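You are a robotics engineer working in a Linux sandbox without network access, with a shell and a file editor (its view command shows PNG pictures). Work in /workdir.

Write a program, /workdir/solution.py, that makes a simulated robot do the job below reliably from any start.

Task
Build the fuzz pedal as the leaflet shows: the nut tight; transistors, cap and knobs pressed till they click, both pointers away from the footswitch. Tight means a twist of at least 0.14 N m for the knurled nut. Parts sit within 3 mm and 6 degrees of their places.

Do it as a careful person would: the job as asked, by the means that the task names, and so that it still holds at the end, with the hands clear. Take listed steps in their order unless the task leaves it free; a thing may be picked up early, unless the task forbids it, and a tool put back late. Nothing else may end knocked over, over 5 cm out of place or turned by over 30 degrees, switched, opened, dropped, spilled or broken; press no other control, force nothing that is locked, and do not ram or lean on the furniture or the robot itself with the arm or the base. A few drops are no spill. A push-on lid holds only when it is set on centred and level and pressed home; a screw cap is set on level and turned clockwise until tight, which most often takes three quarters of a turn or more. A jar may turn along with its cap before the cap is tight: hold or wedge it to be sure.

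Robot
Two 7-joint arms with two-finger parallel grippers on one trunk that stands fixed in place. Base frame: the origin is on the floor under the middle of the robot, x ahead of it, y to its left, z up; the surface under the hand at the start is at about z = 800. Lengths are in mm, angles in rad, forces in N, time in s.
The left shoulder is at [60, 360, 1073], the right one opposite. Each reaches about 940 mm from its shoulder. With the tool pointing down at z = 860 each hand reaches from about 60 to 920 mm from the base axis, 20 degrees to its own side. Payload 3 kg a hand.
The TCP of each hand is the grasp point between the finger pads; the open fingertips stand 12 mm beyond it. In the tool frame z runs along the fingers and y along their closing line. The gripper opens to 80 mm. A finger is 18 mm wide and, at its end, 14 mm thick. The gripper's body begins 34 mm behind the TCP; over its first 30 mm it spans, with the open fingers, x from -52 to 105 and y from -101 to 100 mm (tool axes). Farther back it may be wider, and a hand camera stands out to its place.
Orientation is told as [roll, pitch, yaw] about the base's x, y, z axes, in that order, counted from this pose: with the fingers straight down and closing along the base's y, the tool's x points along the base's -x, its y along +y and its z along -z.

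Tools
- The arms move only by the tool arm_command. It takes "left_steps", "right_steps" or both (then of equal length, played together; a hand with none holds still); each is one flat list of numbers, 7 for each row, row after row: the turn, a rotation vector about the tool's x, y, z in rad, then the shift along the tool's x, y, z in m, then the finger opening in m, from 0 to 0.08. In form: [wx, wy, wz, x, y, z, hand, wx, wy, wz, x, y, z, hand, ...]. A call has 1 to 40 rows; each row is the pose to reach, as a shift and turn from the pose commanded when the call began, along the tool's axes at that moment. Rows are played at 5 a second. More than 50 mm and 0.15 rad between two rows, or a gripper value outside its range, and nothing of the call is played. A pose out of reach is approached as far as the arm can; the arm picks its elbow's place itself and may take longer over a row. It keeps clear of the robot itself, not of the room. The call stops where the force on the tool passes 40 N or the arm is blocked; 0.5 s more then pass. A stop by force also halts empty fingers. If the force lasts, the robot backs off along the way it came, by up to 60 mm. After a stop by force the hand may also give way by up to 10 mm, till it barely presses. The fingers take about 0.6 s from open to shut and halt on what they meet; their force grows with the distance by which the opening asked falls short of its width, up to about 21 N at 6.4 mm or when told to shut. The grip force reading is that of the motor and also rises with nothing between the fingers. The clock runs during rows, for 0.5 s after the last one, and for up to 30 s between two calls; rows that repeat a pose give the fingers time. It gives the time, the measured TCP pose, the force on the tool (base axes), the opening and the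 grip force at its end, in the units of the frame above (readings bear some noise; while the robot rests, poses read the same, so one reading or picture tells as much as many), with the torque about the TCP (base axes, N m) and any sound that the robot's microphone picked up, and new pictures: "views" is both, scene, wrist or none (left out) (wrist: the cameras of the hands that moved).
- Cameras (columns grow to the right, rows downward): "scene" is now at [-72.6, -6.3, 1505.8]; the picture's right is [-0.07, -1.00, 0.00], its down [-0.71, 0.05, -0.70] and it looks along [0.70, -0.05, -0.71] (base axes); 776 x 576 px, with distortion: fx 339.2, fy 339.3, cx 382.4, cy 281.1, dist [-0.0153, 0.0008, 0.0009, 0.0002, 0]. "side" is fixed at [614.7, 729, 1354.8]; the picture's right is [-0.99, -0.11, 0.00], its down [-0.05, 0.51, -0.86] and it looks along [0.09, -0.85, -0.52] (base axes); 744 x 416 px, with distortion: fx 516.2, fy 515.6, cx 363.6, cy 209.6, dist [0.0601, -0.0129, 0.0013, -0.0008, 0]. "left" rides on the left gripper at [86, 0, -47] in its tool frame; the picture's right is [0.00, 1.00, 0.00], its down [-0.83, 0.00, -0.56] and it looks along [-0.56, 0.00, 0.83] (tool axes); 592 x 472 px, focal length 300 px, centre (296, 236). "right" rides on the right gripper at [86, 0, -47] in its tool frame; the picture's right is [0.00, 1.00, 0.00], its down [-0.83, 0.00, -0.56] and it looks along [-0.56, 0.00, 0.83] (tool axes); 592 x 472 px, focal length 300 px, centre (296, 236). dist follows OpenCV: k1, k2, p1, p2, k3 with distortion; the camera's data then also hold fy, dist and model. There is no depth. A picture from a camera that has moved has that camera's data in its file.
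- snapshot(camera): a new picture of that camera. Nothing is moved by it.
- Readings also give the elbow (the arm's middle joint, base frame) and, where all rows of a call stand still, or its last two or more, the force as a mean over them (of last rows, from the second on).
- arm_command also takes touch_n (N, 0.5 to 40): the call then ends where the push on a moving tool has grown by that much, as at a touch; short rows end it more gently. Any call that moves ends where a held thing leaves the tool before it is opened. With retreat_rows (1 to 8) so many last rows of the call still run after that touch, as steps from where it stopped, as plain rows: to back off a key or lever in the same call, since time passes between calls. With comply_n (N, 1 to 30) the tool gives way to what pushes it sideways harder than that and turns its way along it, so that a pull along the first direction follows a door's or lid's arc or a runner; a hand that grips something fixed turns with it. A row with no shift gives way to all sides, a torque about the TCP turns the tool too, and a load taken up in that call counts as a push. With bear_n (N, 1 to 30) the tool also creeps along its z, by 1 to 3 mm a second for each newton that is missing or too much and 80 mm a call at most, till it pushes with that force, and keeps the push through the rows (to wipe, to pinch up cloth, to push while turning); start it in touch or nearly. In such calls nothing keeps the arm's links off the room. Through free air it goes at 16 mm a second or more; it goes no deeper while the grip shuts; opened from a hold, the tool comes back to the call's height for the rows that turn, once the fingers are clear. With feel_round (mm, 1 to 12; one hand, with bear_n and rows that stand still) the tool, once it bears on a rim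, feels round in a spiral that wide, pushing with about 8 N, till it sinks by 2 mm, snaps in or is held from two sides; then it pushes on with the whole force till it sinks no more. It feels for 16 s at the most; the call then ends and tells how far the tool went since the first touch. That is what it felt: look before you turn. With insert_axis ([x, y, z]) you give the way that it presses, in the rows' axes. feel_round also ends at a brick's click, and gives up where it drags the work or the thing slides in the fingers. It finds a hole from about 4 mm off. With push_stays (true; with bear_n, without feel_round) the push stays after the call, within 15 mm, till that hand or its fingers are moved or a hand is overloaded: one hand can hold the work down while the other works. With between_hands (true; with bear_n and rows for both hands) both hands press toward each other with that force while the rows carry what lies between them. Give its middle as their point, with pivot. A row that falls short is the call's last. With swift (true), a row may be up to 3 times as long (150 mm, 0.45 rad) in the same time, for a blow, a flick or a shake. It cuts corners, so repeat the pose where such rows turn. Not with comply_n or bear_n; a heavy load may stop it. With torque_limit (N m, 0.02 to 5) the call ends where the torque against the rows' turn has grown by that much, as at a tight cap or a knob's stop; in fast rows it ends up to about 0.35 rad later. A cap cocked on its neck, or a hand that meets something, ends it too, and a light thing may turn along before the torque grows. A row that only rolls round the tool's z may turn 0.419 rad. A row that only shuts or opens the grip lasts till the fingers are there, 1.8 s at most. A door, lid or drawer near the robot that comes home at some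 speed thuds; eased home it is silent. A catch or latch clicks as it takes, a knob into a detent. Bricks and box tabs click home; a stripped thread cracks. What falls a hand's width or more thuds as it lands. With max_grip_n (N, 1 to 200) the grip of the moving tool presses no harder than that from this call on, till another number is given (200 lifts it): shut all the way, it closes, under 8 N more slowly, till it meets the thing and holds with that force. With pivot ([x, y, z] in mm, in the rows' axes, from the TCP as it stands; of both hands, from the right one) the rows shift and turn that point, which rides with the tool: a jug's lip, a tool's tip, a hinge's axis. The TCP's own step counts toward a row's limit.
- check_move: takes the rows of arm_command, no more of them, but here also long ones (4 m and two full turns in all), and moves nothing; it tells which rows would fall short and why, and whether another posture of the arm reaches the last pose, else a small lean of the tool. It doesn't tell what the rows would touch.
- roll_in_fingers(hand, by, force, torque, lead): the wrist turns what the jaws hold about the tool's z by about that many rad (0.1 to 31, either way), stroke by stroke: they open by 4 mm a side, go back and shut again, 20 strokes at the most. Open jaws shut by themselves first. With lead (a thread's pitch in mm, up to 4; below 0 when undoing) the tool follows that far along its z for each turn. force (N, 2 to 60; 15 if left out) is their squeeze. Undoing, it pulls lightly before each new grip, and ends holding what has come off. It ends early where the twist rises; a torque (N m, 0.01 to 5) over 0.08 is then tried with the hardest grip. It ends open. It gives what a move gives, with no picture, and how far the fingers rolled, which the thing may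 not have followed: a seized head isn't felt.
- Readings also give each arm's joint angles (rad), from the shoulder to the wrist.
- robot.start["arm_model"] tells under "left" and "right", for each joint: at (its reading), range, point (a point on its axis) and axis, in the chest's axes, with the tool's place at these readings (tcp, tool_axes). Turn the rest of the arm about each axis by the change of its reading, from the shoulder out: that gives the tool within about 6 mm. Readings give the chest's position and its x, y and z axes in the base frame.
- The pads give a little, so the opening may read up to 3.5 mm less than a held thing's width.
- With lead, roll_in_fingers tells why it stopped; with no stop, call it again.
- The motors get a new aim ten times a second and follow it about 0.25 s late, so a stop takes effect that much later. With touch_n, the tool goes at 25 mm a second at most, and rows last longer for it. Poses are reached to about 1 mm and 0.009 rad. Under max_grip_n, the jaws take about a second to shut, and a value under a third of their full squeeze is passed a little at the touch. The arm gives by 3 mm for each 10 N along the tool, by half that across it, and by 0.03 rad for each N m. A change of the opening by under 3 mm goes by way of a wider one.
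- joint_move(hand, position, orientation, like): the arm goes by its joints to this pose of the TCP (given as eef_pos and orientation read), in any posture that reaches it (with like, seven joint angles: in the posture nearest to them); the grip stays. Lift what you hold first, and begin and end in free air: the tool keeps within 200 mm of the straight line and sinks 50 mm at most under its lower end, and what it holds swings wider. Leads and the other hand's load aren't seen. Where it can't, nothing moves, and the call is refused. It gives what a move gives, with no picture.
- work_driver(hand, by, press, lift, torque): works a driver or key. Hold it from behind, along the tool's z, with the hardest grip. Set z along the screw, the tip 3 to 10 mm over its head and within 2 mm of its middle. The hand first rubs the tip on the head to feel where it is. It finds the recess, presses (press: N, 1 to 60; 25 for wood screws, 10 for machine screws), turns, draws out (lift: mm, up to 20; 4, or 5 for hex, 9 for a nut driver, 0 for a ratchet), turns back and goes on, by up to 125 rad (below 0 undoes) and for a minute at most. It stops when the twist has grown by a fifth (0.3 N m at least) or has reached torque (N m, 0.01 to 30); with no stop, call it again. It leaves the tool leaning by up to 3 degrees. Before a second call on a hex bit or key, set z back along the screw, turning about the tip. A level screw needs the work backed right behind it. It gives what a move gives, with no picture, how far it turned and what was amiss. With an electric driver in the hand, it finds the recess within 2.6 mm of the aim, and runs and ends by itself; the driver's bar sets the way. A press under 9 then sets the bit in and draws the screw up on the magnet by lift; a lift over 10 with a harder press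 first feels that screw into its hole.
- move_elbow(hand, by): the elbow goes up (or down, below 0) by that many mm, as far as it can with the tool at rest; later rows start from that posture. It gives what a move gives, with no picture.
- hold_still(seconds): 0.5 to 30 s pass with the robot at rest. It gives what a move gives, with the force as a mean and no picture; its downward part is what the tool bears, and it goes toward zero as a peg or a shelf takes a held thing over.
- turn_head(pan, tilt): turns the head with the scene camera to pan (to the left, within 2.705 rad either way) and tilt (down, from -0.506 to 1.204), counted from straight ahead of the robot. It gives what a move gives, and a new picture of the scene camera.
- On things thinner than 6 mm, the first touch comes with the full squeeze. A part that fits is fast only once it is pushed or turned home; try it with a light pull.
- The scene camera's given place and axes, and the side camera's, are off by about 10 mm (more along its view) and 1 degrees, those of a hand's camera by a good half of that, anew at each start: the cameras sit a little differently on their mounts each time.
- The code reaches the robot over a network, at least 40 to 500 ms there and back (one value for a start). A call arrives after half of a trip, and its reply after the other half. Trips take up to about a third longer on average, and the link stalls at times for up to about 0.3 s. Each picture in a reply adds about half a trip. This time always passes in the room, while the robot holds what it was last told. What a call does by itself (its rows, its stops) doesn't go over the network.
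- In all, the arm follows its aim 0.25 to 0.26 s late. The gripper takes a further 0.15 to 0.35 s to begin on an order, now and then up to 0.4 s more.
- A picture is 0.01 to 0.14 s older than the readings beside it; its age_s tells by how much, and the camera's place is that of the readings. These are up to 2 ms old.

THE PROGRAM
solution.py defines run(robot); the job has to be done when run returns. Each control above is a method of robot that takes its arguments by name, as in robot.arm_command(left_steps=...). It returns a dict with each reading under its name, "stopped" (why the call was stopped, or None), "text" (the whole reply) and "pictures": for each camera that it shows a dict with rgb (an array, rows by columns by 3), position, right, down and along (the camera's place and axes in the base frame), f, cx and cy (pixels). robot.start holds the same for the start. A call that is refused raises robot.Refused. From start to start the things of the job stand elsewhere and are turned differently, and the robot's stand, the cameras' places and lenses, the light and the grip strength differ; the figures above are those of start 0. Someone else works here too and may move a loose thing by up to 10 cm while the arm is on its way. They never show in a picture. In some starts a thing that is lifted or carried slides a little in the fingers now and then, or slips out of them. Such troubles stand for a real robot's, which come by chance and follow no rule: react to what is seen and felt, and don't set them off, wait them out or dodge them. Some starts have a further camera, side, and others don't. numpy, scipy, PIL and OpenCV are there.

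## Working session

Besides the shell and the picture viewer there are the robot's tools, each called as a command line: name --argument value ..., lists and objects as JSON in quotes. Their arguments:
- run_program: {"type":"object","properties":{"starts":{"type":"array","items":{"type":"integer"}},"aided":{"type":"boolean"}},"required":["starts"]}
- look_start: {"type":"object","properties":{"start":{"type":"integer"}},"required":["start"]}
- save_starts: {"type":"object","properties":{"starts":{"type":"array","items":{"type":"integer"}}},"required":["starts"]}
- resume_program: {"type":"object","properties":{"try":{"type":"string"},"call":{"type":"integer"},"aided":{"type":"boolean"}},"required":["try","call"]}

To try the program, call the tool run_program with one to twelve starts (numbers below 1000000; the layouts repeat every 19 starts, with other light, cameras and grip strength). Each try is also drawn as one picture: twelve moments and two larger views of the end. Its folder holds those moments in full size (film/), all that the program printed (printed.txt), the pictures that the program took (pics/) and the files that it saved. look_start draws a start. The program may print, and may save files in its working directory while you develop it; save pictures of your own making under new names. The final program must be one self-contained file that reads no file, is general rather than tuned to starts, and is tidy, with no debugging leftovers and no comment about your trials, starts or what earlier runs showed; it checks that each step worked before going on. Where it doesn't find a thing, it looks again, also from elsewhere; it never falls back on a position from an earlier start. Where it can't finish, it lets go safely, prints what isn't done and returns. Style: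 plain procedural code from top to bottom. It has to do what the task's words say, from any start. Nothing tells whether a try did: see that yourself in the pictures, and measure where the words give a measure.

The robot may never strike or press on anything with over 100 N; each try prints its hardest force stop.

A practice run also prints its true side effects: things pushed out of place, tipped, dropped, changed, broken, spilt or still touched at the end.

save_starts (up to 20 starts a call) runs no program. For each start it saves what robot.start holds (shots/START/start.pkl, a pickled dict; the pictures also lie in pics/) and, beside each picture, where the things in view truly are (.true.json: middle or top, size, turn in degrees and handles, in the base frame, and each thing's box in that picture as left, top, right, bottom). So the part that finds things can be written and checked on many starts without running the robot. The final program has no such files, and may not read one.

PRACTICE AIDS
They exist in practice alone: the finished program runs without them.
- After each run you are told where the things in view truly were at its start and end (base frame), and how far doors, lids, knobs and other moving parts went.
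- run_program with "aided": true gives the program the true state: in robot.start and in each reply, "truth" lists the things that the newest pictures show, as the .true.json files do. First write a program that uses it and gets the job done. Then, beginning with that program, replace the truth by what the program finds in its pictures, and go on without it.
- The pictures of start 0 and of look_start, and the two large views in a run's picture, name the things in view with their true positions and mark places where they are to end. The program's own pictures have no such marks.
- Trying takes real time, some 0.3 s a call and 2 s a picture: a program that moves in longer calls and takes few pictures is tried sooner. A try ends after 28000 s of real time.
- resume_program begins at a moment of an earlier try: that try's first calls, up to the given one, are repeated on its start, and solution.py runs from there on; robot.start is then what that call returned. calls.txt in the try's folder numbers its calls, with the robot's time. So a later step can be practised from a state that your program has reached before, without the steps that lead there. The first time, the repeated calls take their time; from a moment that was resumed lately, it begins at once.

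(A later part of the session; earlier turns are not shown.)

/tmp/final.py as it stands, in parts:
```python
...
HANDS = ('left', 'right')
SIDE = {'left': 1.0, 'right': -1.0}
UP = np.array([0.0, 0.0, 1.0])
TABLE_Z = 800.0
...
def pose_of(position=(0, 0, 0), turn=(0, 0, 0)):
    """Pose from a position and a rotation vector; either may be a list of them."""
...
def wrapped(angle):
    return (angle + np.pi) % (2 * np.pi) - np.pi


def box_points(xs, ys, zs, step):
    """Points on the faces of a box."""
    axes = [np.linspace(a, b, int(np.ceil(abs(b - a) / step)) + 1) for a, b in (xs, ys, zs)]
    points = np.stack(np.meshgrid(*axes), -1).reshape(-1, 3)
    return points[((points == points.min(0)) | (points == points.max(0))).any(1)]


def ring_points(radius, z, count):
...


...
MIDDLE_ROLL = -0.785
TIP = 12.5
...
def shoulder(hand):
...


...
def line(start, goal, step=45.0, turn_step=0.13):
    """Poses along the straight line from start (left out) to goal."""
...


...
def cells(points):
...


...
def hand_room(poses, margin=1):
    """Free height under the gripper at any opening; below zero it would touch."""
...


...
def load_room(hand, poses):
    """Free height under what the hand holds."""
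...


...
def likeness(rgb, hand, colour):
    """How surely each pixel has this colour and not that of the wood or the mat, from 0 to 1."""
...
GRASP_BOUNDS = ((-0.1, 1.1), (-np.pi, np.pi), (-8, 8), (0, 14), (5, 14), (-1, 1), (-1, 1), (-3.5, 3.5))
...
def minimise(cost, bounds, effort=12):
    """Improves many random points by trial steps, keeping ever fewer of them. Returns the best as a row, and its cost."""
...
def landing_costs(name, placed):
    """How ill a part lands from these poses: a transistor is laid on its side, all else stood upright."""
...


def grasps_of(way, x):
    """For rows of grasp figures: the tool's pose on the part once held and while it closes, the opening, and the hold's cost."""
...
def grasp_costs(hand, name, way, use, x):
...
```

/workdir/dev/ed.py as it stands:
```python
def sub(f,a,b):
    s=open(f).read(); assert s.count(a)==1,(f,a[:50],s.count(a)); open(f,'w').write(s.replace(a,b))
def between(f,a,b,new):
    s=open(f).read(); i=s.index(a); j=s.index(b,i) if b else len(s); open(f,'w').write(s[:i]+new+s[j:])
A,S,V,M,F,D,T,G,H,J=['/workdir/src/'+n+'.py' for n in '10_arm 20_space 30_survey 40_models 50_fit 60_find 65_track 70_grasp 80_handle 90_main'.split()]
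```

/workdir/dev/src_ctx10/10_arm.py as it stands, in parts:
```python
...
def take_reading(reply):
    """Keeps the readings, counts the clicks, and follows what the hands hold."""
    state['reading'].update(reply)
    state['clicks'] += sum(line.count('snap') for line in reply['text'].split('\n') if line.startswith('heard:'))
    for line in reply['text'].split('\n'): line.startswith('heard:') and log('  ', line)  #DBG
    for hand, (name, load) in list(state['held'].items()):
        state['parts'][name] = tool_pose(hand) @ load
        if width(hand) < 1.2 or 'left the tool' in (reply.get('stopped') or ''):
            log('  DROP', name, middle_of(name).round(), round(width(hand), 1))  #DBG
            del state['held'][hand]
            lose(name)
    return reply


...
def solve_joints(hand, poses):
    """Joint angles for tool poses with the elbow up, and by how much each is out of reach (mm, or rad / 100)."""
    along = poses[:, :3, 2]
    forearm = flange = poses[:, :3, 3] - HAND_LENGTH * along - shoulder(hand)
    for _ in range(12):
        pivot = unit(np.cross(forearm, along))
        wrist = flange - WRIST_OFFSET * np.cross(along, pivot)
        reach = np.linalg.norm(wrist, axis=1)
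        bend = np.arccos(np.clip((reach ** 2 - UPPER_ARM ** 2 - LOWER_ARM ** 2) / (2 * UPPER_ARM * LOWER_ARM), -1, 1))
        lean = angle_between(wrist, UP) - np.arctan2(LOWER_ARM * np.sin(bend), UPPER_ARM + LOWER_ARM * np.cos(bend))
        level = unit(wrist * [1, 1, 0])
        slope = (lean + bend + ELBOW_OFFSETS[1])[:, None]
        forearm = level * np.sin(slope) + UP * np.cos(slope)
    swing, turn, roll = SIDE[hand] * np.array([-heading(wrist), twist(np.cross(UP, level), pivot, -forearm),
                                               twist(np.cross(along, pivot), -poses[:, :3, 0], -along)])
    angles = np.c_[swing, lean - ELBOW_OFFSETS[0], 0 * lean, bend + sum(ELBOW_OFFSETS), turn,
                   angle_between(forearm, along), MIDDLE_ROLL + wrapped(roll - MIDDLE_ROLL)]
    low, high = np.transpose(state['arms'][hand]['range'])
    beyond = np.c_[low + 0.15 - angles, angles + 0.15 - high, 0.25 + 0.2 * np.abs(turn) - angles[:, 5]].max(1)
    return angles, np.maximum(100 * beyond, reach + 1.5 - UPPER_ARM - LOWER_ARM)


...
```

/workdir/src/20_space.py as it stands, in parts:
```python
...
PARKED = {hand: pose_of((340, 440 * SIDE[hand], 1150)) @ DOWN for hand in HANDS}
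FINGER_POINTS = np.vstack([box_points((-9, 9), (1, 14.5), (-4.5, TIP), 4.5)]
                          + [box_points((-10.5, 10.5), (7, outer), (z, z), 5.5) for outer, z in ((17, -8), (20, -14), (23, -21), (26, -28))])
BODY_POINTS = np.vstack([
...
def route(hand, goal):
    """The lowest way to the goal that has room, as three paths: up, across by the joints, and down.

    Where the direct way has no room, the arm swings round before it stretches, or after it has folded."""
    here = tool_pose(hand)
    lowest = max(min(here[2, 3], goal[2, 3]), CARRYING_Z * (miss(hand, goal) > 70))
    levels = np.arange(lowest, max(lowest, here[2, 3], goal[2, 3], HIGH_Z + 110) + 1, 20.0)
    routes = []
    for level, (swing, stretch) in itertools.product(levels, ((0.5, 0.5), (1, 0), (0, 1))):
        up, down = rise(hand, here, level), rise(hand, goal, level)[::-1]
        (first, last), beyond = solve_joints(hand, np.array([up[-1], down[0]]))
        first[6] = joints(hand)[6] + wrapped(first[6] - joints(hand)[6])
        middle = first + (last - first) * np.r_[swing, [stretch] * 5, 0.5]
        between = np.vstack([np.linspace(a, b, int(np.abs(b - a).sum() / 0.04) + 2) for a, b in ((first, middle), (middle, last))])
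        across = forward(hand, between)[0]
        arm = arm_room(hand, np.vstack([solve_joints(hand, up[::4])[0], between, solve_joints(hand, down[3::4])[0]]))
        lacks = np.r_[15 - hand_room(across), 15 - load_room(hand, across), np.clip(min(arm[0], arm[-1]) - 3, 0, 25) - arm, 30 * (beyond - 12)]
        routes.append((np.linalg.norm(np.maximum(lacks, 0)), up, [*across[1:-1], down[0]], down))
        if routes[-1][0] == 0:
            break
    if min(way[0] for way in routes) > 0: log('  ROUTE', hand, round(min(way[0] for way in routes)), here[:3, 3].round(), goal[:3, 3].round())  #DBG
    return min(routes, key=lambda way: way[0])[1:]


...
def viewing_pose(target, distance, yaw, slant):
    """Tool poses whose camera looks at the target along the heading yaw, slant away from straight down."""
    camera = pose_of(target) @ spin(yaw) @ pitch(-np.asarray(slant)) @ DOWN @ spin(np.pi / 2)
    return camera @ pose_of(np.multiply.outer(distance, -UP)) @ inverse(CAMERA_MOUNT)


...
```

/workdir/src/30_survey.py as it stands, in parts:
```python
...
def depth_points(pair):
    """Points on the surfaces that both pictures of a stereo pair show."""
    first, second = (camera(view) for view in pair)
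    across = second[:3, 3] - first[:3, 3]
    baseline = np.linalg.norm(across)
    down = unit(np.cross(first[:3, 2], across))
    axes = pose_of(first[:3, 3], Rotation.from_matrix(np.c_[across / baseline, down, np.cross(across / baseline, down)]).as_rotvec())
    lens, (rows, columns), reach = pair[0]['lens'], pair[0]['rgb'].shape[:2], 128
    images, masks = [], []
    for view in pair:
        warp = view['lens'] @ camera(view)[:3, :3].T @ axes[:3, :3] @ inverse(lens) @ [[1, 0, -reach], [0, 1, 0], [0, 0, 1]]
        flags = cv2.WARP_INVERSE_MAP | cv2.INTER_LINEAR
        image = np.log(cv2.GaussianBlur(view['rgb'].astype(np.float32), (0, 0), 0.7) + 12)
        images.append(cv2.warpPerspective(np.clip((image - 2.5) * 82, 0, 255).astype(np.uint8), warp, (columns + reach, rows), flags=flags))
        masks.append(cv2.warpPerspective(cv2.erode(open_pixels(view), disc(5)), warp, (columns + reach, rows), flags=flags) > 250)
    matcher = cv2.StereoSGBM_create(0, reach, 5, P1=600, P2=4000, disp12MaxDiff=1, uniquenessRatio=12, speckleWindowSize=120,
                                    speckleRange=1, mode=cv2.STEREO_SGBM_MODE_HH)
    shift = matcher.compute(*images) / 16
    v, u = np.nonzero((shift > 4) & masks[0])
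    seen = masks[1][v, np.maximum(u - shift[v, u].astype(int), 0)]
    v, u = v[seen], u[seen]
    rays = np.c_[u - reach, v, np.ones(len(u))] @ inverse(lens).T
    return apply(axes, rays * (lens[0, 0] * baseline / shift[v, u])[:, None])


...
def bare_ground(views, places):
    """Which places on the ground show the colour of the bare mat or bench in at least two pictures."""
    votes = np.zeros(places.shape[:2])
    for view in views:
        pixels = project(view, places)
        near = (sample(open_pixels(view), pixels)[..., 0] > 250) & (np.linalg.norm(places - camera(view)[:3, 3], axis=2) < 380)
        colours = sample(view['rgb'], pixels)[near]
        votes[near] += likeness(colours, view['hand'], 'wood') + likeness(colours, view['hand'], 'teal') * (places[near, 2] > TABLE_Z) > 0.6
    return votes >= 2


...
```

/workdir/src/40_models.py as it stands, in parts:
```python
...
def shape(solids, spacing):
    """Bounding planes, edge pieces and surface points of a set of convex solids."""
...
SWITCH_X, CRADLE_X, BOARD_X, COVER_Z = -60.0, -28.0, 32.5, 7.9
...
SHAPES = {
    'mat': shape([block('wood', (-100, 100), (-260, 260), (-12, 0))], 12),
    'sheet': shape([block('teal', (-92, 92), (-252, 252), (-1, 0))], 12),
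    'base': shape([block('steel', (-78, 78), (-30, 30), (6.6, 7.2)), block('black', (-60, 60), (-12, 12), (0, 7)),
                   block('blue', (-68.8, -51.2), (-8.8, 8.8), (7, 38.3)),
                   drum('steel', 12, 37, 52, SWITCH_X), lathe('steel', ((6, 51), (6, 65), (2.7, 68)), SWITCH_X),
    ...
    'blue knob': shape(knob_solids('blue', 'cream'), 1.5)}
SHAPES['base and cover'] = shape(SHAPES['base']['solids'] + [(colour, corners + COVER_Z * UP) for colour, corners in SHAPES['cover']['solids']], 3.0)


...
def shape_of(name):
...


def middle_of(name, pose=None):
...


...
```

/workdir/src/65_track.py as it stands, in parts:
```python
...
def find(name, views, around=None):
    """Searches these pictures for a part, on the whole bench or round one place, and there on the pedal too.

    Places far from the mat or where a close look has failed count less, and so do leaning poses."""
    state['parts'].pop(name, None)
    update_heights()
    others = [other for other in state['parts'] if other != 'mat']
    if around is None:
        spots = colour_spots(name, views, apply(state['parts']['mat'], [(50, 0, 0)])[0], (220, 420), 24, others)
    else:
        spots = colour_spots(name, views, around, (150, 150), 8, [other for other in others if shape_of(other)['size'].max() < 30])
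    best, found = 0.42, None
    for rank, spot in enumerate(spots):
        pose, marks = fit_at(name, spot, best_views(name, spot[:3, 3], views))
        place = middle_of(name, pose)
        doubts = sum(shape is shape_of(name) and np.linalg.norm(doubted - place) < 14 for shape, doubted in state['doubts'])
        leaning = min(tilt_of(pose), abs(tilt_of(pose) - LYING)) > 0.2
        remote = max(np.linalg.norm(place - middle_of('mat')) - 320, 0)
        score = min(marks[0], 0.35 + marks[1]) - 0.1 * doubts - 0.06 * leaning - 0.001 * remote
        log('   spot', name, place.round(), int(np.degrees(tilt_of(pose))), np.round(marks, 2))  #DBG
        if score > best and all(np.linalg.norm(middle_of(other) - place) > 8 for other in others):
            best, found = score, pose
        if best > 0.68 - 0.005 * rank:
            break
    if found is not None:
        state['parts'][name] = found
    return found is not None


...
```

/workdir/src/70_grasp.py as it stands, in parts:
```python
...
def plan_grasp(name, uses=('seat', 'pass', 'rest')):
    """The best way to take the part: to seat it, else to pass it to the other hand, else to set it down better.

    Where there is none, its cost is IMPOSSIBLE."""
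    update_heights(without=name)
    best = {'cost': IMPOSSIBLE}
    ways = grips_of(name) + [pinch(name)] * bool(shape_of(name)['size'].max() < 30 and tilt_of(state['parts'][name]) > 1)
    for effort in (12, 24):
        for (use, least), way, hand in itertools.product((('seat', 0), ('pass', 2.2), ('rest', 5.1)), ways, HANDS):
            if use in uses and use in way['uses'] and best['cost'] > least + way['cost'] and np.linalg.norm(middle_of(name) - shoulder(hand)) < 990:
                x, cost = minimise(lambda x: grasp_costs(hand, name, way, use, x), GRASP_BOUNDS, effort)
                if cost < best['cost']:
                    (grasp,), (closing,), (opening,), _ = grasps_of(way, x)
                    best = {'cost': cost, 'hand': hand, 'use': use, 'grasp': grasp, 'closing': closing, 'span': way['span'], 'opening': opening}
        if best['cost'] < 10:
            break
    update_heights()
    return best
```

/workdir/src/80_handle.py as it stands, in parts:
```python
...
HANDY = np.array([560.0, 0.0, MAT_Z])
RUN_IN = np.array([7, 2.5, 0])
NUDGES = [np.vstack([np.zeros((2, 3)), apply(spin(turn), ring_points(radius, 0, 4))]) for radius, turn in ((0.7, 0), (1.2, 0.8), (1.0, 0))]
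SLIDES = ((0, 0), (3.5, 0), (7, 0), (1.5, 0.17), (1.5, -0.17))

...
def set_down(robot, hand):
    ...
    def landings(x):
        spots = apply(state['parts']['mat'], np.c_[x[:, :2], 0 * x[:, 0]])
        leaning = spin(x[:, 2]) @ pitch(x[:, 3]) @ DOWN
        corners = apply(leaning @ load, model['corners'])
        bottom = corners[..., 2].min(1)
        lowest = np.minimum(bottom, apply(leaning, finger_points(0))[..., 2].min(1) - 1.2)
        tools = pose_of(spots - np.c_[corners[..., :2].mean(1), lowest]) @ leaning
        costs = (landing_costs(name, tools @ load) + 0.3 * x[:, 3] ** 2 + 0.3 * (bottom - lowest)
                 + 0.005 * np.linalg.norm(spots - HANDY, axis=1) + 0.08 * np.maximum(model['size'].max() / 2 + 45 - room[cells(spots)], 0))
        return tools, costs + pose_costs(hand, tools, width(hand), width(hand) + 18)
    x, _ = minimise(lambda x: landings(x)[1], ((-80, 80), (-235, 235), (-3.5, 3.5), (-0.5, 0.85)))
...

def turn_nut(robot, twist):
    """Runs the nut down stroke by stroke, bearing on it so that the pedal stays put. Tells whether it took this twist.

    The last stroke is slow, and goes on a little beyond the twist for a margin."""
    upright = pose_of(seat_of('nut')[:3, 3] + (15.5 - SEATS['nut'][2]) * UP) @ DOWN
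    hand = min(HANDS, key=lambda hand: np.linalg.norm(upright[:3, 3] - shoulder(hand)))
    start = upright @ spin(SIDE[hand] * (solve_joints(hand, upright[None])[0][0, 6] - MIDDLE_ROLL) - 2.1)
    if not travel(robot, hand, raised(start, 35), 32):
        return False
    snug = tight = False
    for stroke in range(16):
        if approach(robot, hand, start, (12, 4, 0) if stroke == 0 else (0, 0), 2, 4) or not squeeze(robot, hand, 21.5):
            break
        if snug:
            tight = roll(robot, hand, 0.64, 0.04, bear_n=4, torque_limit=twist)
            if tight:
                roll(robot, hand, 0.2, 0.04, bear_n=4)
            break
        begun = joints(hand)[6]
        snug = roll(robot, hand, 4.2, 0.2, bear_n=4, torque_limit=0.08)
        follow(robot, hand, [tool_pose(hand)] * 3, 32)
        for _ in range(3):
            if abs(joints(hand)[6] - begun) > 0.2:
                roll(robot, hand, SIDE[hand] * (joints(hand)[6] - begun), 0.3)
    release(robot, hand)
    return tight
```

```bash
cd /workdir; cat > /tmp/e1.py <<'E'
exec(open('/workdir/dev/ed.py').read())
sub(A,"sum(line.count('snap') for line in reply['text'].split('\\n') if line.startswith('heard:'))","sum(text.count('snap') for text in reply['text'].split('\\n') if text.startswith('heard:'))")
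sub(A,"swing, turn, roll = SIDE","swing, turn, last = SIDE")
sub(A,"MIDDLE_ROLL + wrapped(roll - MIDDLE_ROLL)","MIDDLE_ROLL + wrapped(last - MIDDLE_ROLL)")
sub(S,"    camera = pose_of(target) @","    aim = pose_of(target) @")
sub(S,"    return camera @ pose_of(np.mul","    return aim @ pose_of(np.mul")
sub(T,"sum(shape is shape_of(name) and np.linalg.norm(doubted - place) < 14 for shape, doubted in","sum(model is shape_of(name) and np.linalg.norm(doubted - place) < 14 for model, doubted in")
sub(H,"def turn_nut(robot, twist):","def turn_nut(robot, torque):")
sub(H,"torque_limit=twist)","torque_limit=torque)")
sub(S,"""FINGER_POINTS = np.vstack([box_points((-9, 9), (1, 14.5), (-4.5, TIP), 4.5)]
                          + [box_points((-10.5, 10.5), (7, outer), (z, z), 5.5) for outer, z in ((17, -8), (20, -14), (23, -21), (26, -28))])""",
"""FINGER_POINTS = np.vstack([box_points((-9, 9), (1, 14.5), (-4.5, TIP), 4.5)] + [
    box_points((-10.5, 10.5), (7, outer), (z, z), 5.5) for outer, z in ((17, -8), (20, -14), (23, -21), (26, -28))])""")
sub(S,"""        lacks = np.r_[15 - hand_room(across), 15 - load_room(hand, across), np.clip(min(arm[0], arm[-1]) - 3, 0, 25) - arm, 30 * (beyond - 12)]""",
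"""        margin = np.clip(min(arm[0], arm[-1]) - 3, 0, 25)
        lacks = np.r_[15 - hand_room(across), 15 - load_room(hand, across), margin - arm, 30 * (beyond - 12)]""")
sub(V,"""        images.append(cv2.warpPerspective(np.clip((image - 2.5) * 82, 0, 255).astype(np.uint8), warp, (columns + reach, rows), flags=flags))""",
"""        image = np.clip((image - 2.5) * 82, 0, 255).astype(np.uint8)
        images.append(cv2.warpPerspective(image, warp, (columns + reach, rows), flags=flags))""")
sub(V,"""        votes[near] += likeness(colours, view['hand'], 'wood') + likeness(colours, view['hand'], 'teal') * (places[near, 2] > TABLE_Z) > 0.6""",
"""        wood, teal = (likeness(colours, view['hand'], colour) for colour in ('wood', 'teal'))
        votes[near] += wood + teal * (places[near, 2] > TABLE_Z) > 0.6""")
sub(M,"""shape(SHAPES['base']['solids'] + [(colour, corners + COVER_Z * UP) for colour, corners in SHAPES['cover']['solids']], 3.0)""",
"""shape(SHAPES['base']['solids']
                                 + [(colour, corners + COVER_Z * UP) for colour, corners in SHAPES['cover']['solids']], 3.0)""")
between(G,"    for effort in (12, 24):","        if best['cost'] < 10:","""    hands = [hand for hand in HANDS if np.linalg.norm(middle_of(name) - shoulder(hand)) < 990]
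    for effort in (12, 24):
        for (use, least), way, hand in itertools.product((('seat', 0), ('pass', 2.2), ('rest', 5.1)), ways, hands):
            if use in uses and use in way['uses'] and best['cost'] > least + way['cost']:
                x, cost = minimise(lambda x: grasp_costs(hand, name, way, use, x), GRASP_BOUNDS, effort)
                if cost < best['cost']:
                    (grasp,), (closing,), (opening,), _ = grasps_of(way, x)
                    best = dict(cost=cost, hand=hand, use=use, grasp=grasp, closing=closing, span=way['span'], opening=opening)
""")
sub(H,"ring_points(radius, 0, 4))]) for radius, turn in","ring_points(radius, 0, 4))])\n          for radius, turn in")
sub(H,"""        costs = (landing_costs(name, tools @ load) + 0.3 * x[:, 3] ** 2 + 0.3 * (bottom - lowest)
                 + 0.005 * np.linalg.norm(spots - HANDY, axis=1) + 0.08 * np.maximum(model['size'].max() / 2 + 45 - room[cells(spots)], 0))
""","""        costs = landing_costs(name, tools @ load) + 0.3 * x[:, 3] ** 2 + 0.3 * (bottom - lowest)
        costs += 0.005 * np.linalg.norm(spots - HANDY, axis=1) + 0.08 * np.maximum(model['size'].max() / 2 + 45 - room[cells(spots)], 0)
""")
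E
python3 /tmp/e1.py; for r in runs/038_*; do echo -n "${r:14} "; grep -a " roll " $r/log.txt | tail -2 | sed 's/stopped in row \([0-9]*\) .TORQUE/T\1/; s/  */ /g' | awk '{printf "%s %s %s | ",$3,$5,$0}' | sed 's/[0-9]* roll [0-9.]* [0-9.None]* //g; s/\[ *[-0-9. ]*\] -\?[0-9.]* //g' | cut -c1-200; echo; done; awk '$1>=780 && $1<=960' runs/038_start210/log.txt | grep -v "dump\|elbow\|grip" | sed 's/  */ /g' | cut -c1-150
```

```text
210 0.64 T3 T3 [0.02, -0.05, -0.07] [0.0, -1.0, 0.8] 20.5 | 0.2 None None [0.02, 0.0, 0.25] [-1.1, -2.3, 3.9] 20.8 | 

211 0.64 T7 T7 [0.06, -0.05, -0.06] [-0.5, -1.3, 0.1] 20.8 | 0.2 None None [-0.01, 0.05, 0.23] [-1.1, -0.8, 3.6] 20.6 | 

213 0.64 T7 T7 [-0.02, 0.0, -0.09] [-0.2, 0.3, 0.4] 21.3 | 0.2 None None [0.04, 0.03, 0.14] [-1.4, -0.1, 2.8] 21.0 | 

216 0.64 stopped stopped in row 13 TORQUE [0.0, 0.05, -0.04] [1.0, 0.4, 0.2] 20.2 | 0.2 None None [-0.03, -0.05, 0.21] [0.5, -0.9, 3.8] 20.2 | 

218 0.64 T8 T8 [0.04, 0.04, -0.07] [-0.4, -0.6, 0.1] 20.7 | 0.2 None None [0.07, 0.06, 0.15] [-1.4, 1.0, 3.8] 21.0 | 

220 0.64 stopped stopped in row 15 TORQUE [0.0, 0.01, -0.05] [-0.1, -0.2, 0.7] 20.4 | 0.2 None None [-0.03, 0.05, 0.29] [-0.9, -0.9, 5.9] 20.4 | 

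221 0.64 stopped stopped in row 15 TORQUE [-0.01, 0.05, -0.14] [0.9, 0.5, 0.9] 20.3 | 0.2 None None [-0.01, 0.04, 0.27] [-1.1, -1.5, 3.6] 20.3 | 

222 0.64 stopped stopped in row 11 TORQUE [0.01, 0.02, -0.12] [0.2, -0.1, -0.4] 20.0 | 0.2 None None [-0.02, 0.02, 0.27] [-1.0, -0.7, 4.6] 20.1 | 

223 0.64 T8 T8 [0.01, -0.02, -0.13] [-0.2, -1.1, 1.3] 20.0 | 0.2 None None [0.07, 0.06, 0.27] [-2.2, -1.6, 4.7] 20.2 | 

225 
226 0.64 stopped stopped in row 12 TORQUE [-0.03, -0.04, -0.07] [-0.3, -0.3, 0.1] 20.4 | 0.2 None None [-0.02, 0.03, 0.18] [-1.0, -1.3, 5.1] 20.5 | 

227 0.64 T6 T6 [0.02, -0.02, -0.09] [-0.9, 0.1, 1.2] 20.9 | 0.2 None None [0.01, 0.01, 0.19] [-0.3, -0.3, 3.7] 21.0 | 

782 roll 4.2 0.08 None [655.7 -52.2 868.5] 1.194 [-0.03, 0.06, -0.02] [-0.8, -1.0, 4.1] 21.4
798 roll 4.2 0.08 None [655.8 -52.8 868.8] 1.213 [0.01, 0.06, -0.01] [-1.7, -0.2, 3.8] 20.4
814 roll 4.2 0.08 None [655.3 -51.6 868. ] 1.239 [-0.02, 0.01, -0.03] [-1.9, -0.9, 4.4] 21.0
830 roll 4.2 0.08 None [655.4 -52.2 868.2] 1.241 [-0.14, 0.05, -0.05] [-1.9, -1.2, 6.0] 21.2
846 roll 4.2 0.08 None [655.9 -52.3 868.6] 1.26 [-0.01, 0.02, -0.02] [0.6, -2.9, 4.5] 20.5
861 roll 4.2 0.08 None [655.7 -52.2 868.8] 1.26 [-0.03, 0.05, -0.04] [-2.5, -1.6, 4.8] 20.9
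877 roll 4.2 0.08 stopped in row 21 TORQUE [655.9 -52.3 868.4] 1.04 [-0.03, -0.02, 0.03] [1.2, -1.2, 0.4] 21.0
894 roll 0.64 0.185 None [655. -51.7 868.3] -1.977 [0.0, -0.01, 0.15] [0.3, -1.1, 3.4] 20.8
908 assembly 0.68 [-1.3 2.6 -0.6] [714.3 -48.7 812. ] 2.2 2 TRUE [716.0, -50.0, 846.0] y-88.0 t0
908 inspect nut [ 0.9 -0.9 -6.8] [-0.6 -0. 33.5] [ 0.77 0.53 212.27] True TRUE [656.0, -52.0, 859.0] y84.0 t0
908 STEP tighten_nut nut 1
927 roll 4.2 0.08 stopped in row 2 (TORQUE [654.8 -51.8 868.6] -2.656 [-0.02, -0.08, -0.01] [0.7, 1.7, 0.2] 20.2
934 roll 0.64 0.177 stopped in row 3 (TORQUE [654.7 -51.4 869.7] -2.604 [0.02, -0.05, -0.07] [0.0, -1.0, 0.8] 20.5
936 roll 0.2 None None [655.6 -51.2 869.6] -2.431 [0.02, 0.0, 0.25] [-1.1, -2.3, 3.9] 20.8
952 assembly 0.62 [ 0.3 0.5 -0.8] [714.6 -48.2 812. ] 1.8 1 TRUE [715.0, -50.0, 846.0] y-89.0 t0
952 inspect nut [ 0.7 -0.8 -6.7] [ 0.4 -0.2 27.1] [ 0.77 0.46 184.35] True TRUE [655.0, -51.0, 859.0] y75.0 t0
952 STEP fit_part cap 0
```

```bash
cd /workdir; grep -a -h "roll\|torque" runs/037_start0/log.txt | tail -22 | sed 's/  */ /g' | cut -c1-160; grep -l -a "crack" runs/*/log.txt runs/*/printed.txt 2>/dev/null
```

```text
586 roll 1.0 0.06 None [555.2 0.4 869.1] 0.382 [0.02, 0.04, -0.01] [-1.2, 1.1, 4.5] 21.3
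600 roll 1.0 0.06 None [555.6 0. 869.1] 0.38 [0.04, 0.04, 0.0] [1.2, 0.0, 3.2] 20.5
611 roll 1.0 0.06 stopped in row 6 (TORQUE [555. 0.4 869.8] 1.061 [-0.02, 0.01, -0.02] [-0.2, 0.1, 0.1] 21.1
620 roll 0.9 0.1 stopped in row 4 (TORQUE [555.4 0.3 868.6] 1.197 [0.02, 0.01, -0.05] [0.0, 0.2, 1.2] 20.6
630 roll 0.9 0.14 stopped in row 7 (TORQUE [555.6 0.5 868.8] 1.086 [0.03, 0.01, -0.06] [0.0, 0.1, 0.9] 20.7
640 roll 0.9 0.185 stopped in row 9 (TORQUE [555.5 0.2 868.9] 1.026 [0.01, 0.0, -0.09] [0.5, 0.3, 0.3] 20.5
651 roll 0.9 0.185 stopped in row 9 (TORQUE [555.5 0.3 868.6] 1.012 [-0.02, -0.01, -0.09] [1.0, 0.4, 0.6] 20.5
661 roll 0.9 0.23 stopped in row 11 TORQUE [554.7 0. 868.4] 0.948 [-0.02, -0.04, -0.01] [0.1, 0.5, 0.0] 20.8
670 roll 0.05 2 None [555.8 0.8 870.1] 1.262 [0.01, 0.02, 0.12] [-1.0, 0.9, 4.4] 21.0
671 roll 0.05 2 None [555.7 0.6 870.1] 1.215 [0.05, 0.02, 0.05] [-1.0, 0.6, 3.2] 21.1
672 roll 0.05 2 None [555.7 0.5 870.1] 1.161 [-0.02, -0.01, 0.03] [-2.5, 1.4, 5.0] 20.8
673 roll 0.05 2 None [556. 0.6 870.1] 1.121 [0.01, -0.01, 0.06] [0.1, 0.6, 3.9] 20.7
674 roll 0.05 2 None [555.6 0.3 870.1] 1.072 [0.02, 0.03, 0.02] [-0.4, 1.0, 4.8] 20.5
675 roll 0.05 2 None [555.2 0.1 870.2] 1.028 [0.01, 0.08, 0.02] [-1.9, 2.1, 3.4] 20.4
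676 roll 0.05 2 None [555.1 0. 870.2] 0.986 [0.02, 0.05, 0.09] [-1.7, 1.0, 4.9] 20.4
699 roll 0.05 2 None [555.2 0.6 869.3] 1.264 [-0.03, -0.02, 0.07] [0.0, 0.1, 1.8] 21.3
700 roll 0.05 2 None [555.1 0.5 869.1] 1.213 [-0.02, 0.04, 0.05] [-0.4, 1.3, 4.0] 21.1
701 roll 0.05 2 None [555.3 0.4 869.1] 1.169 [0.0, -0.01, 0.02] [-3.6, 1.5, 3.6] 21.0
702 roll 0.05 2 None [555.7 0.6 869. ] 1.126 [-0.05, -0.03, 0.03] [0.4, -0.5, 3.3] 20.7
703 roll 0.05 2 None [555.5 0.4 868.9] 1.08 [0.01, 0.0, -0.02] [-0.3, 0.3, 2.6] 20.4
704 roll 0.05 2 None [555.4 0.3 868.7] 1.035 [0.03, -0.02, 0.08] [0.2, 1.2, 4.9] 20.3
705 roll 0.05 2 None [555.3 0.3 868.7] 0.99 [0.01, -0.04, 0.14] [-1.1, 0.3, 2.5] 20.3
```

```bash
cd /workdir && cat dev/mk.sh && cat dev/final.sh && wc -l src/*.py && ls dev
```

```text
#!/bin/bash
cd /workdir; cat src/[0-8]*.py dev/dbg.py "${@:-src/90_main.py}" > solution.py; python3 -c "import ast;ast.parse(open('solution.py').read())"
#!/bin/bash
cd /workdir; cat src/[0-9]*.py | grep -v '#DBG$' > ${1:-solution.py}
   248 src/10_arm.py
   206 src/20_space.py
   175 src/30_survey.py
    99 src/40_models.py
   146 src/50_fit.py
   208 src/60_find.py
   197 src/65_track.py
   168 src/70_grasp.py
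   313 src/80_handle.py
   158 src/90_main.py
  1918 total
A
L
all.png
ba.py
cache
dbg.py
ed.py
final.sh
lib0.py
list.py
m.png
m1.png
m2.png
main_data.py
main_x.py
meas.py
mk.sh
mont.py
names.py
o1.txt
o2.txt
off.py
src_ctx10
src_ctx5
src_ctx6
src_ctx7
src_ctx8
src_ctx9
t_arm.py
t_cal.py
t_cal2.py
t_cap.py
t_cl.py
t_close.py
t_col.py
t_dep.py
t_dims.py
t_far.py
t_find.py
t_fit.py
t_hard.py
t_ik.py
t_ik2.py
t_leaf.py
t_map.py
t_map2.py
t_plan.py
t_prof.py
t_ptr.py
t_show.py
t_spot.py
t_u.py
t_v.py
t_w.py
t_why.py
t_why2.py
t_x.py
t_y.py
t_z.py
unused.py
v.py
```

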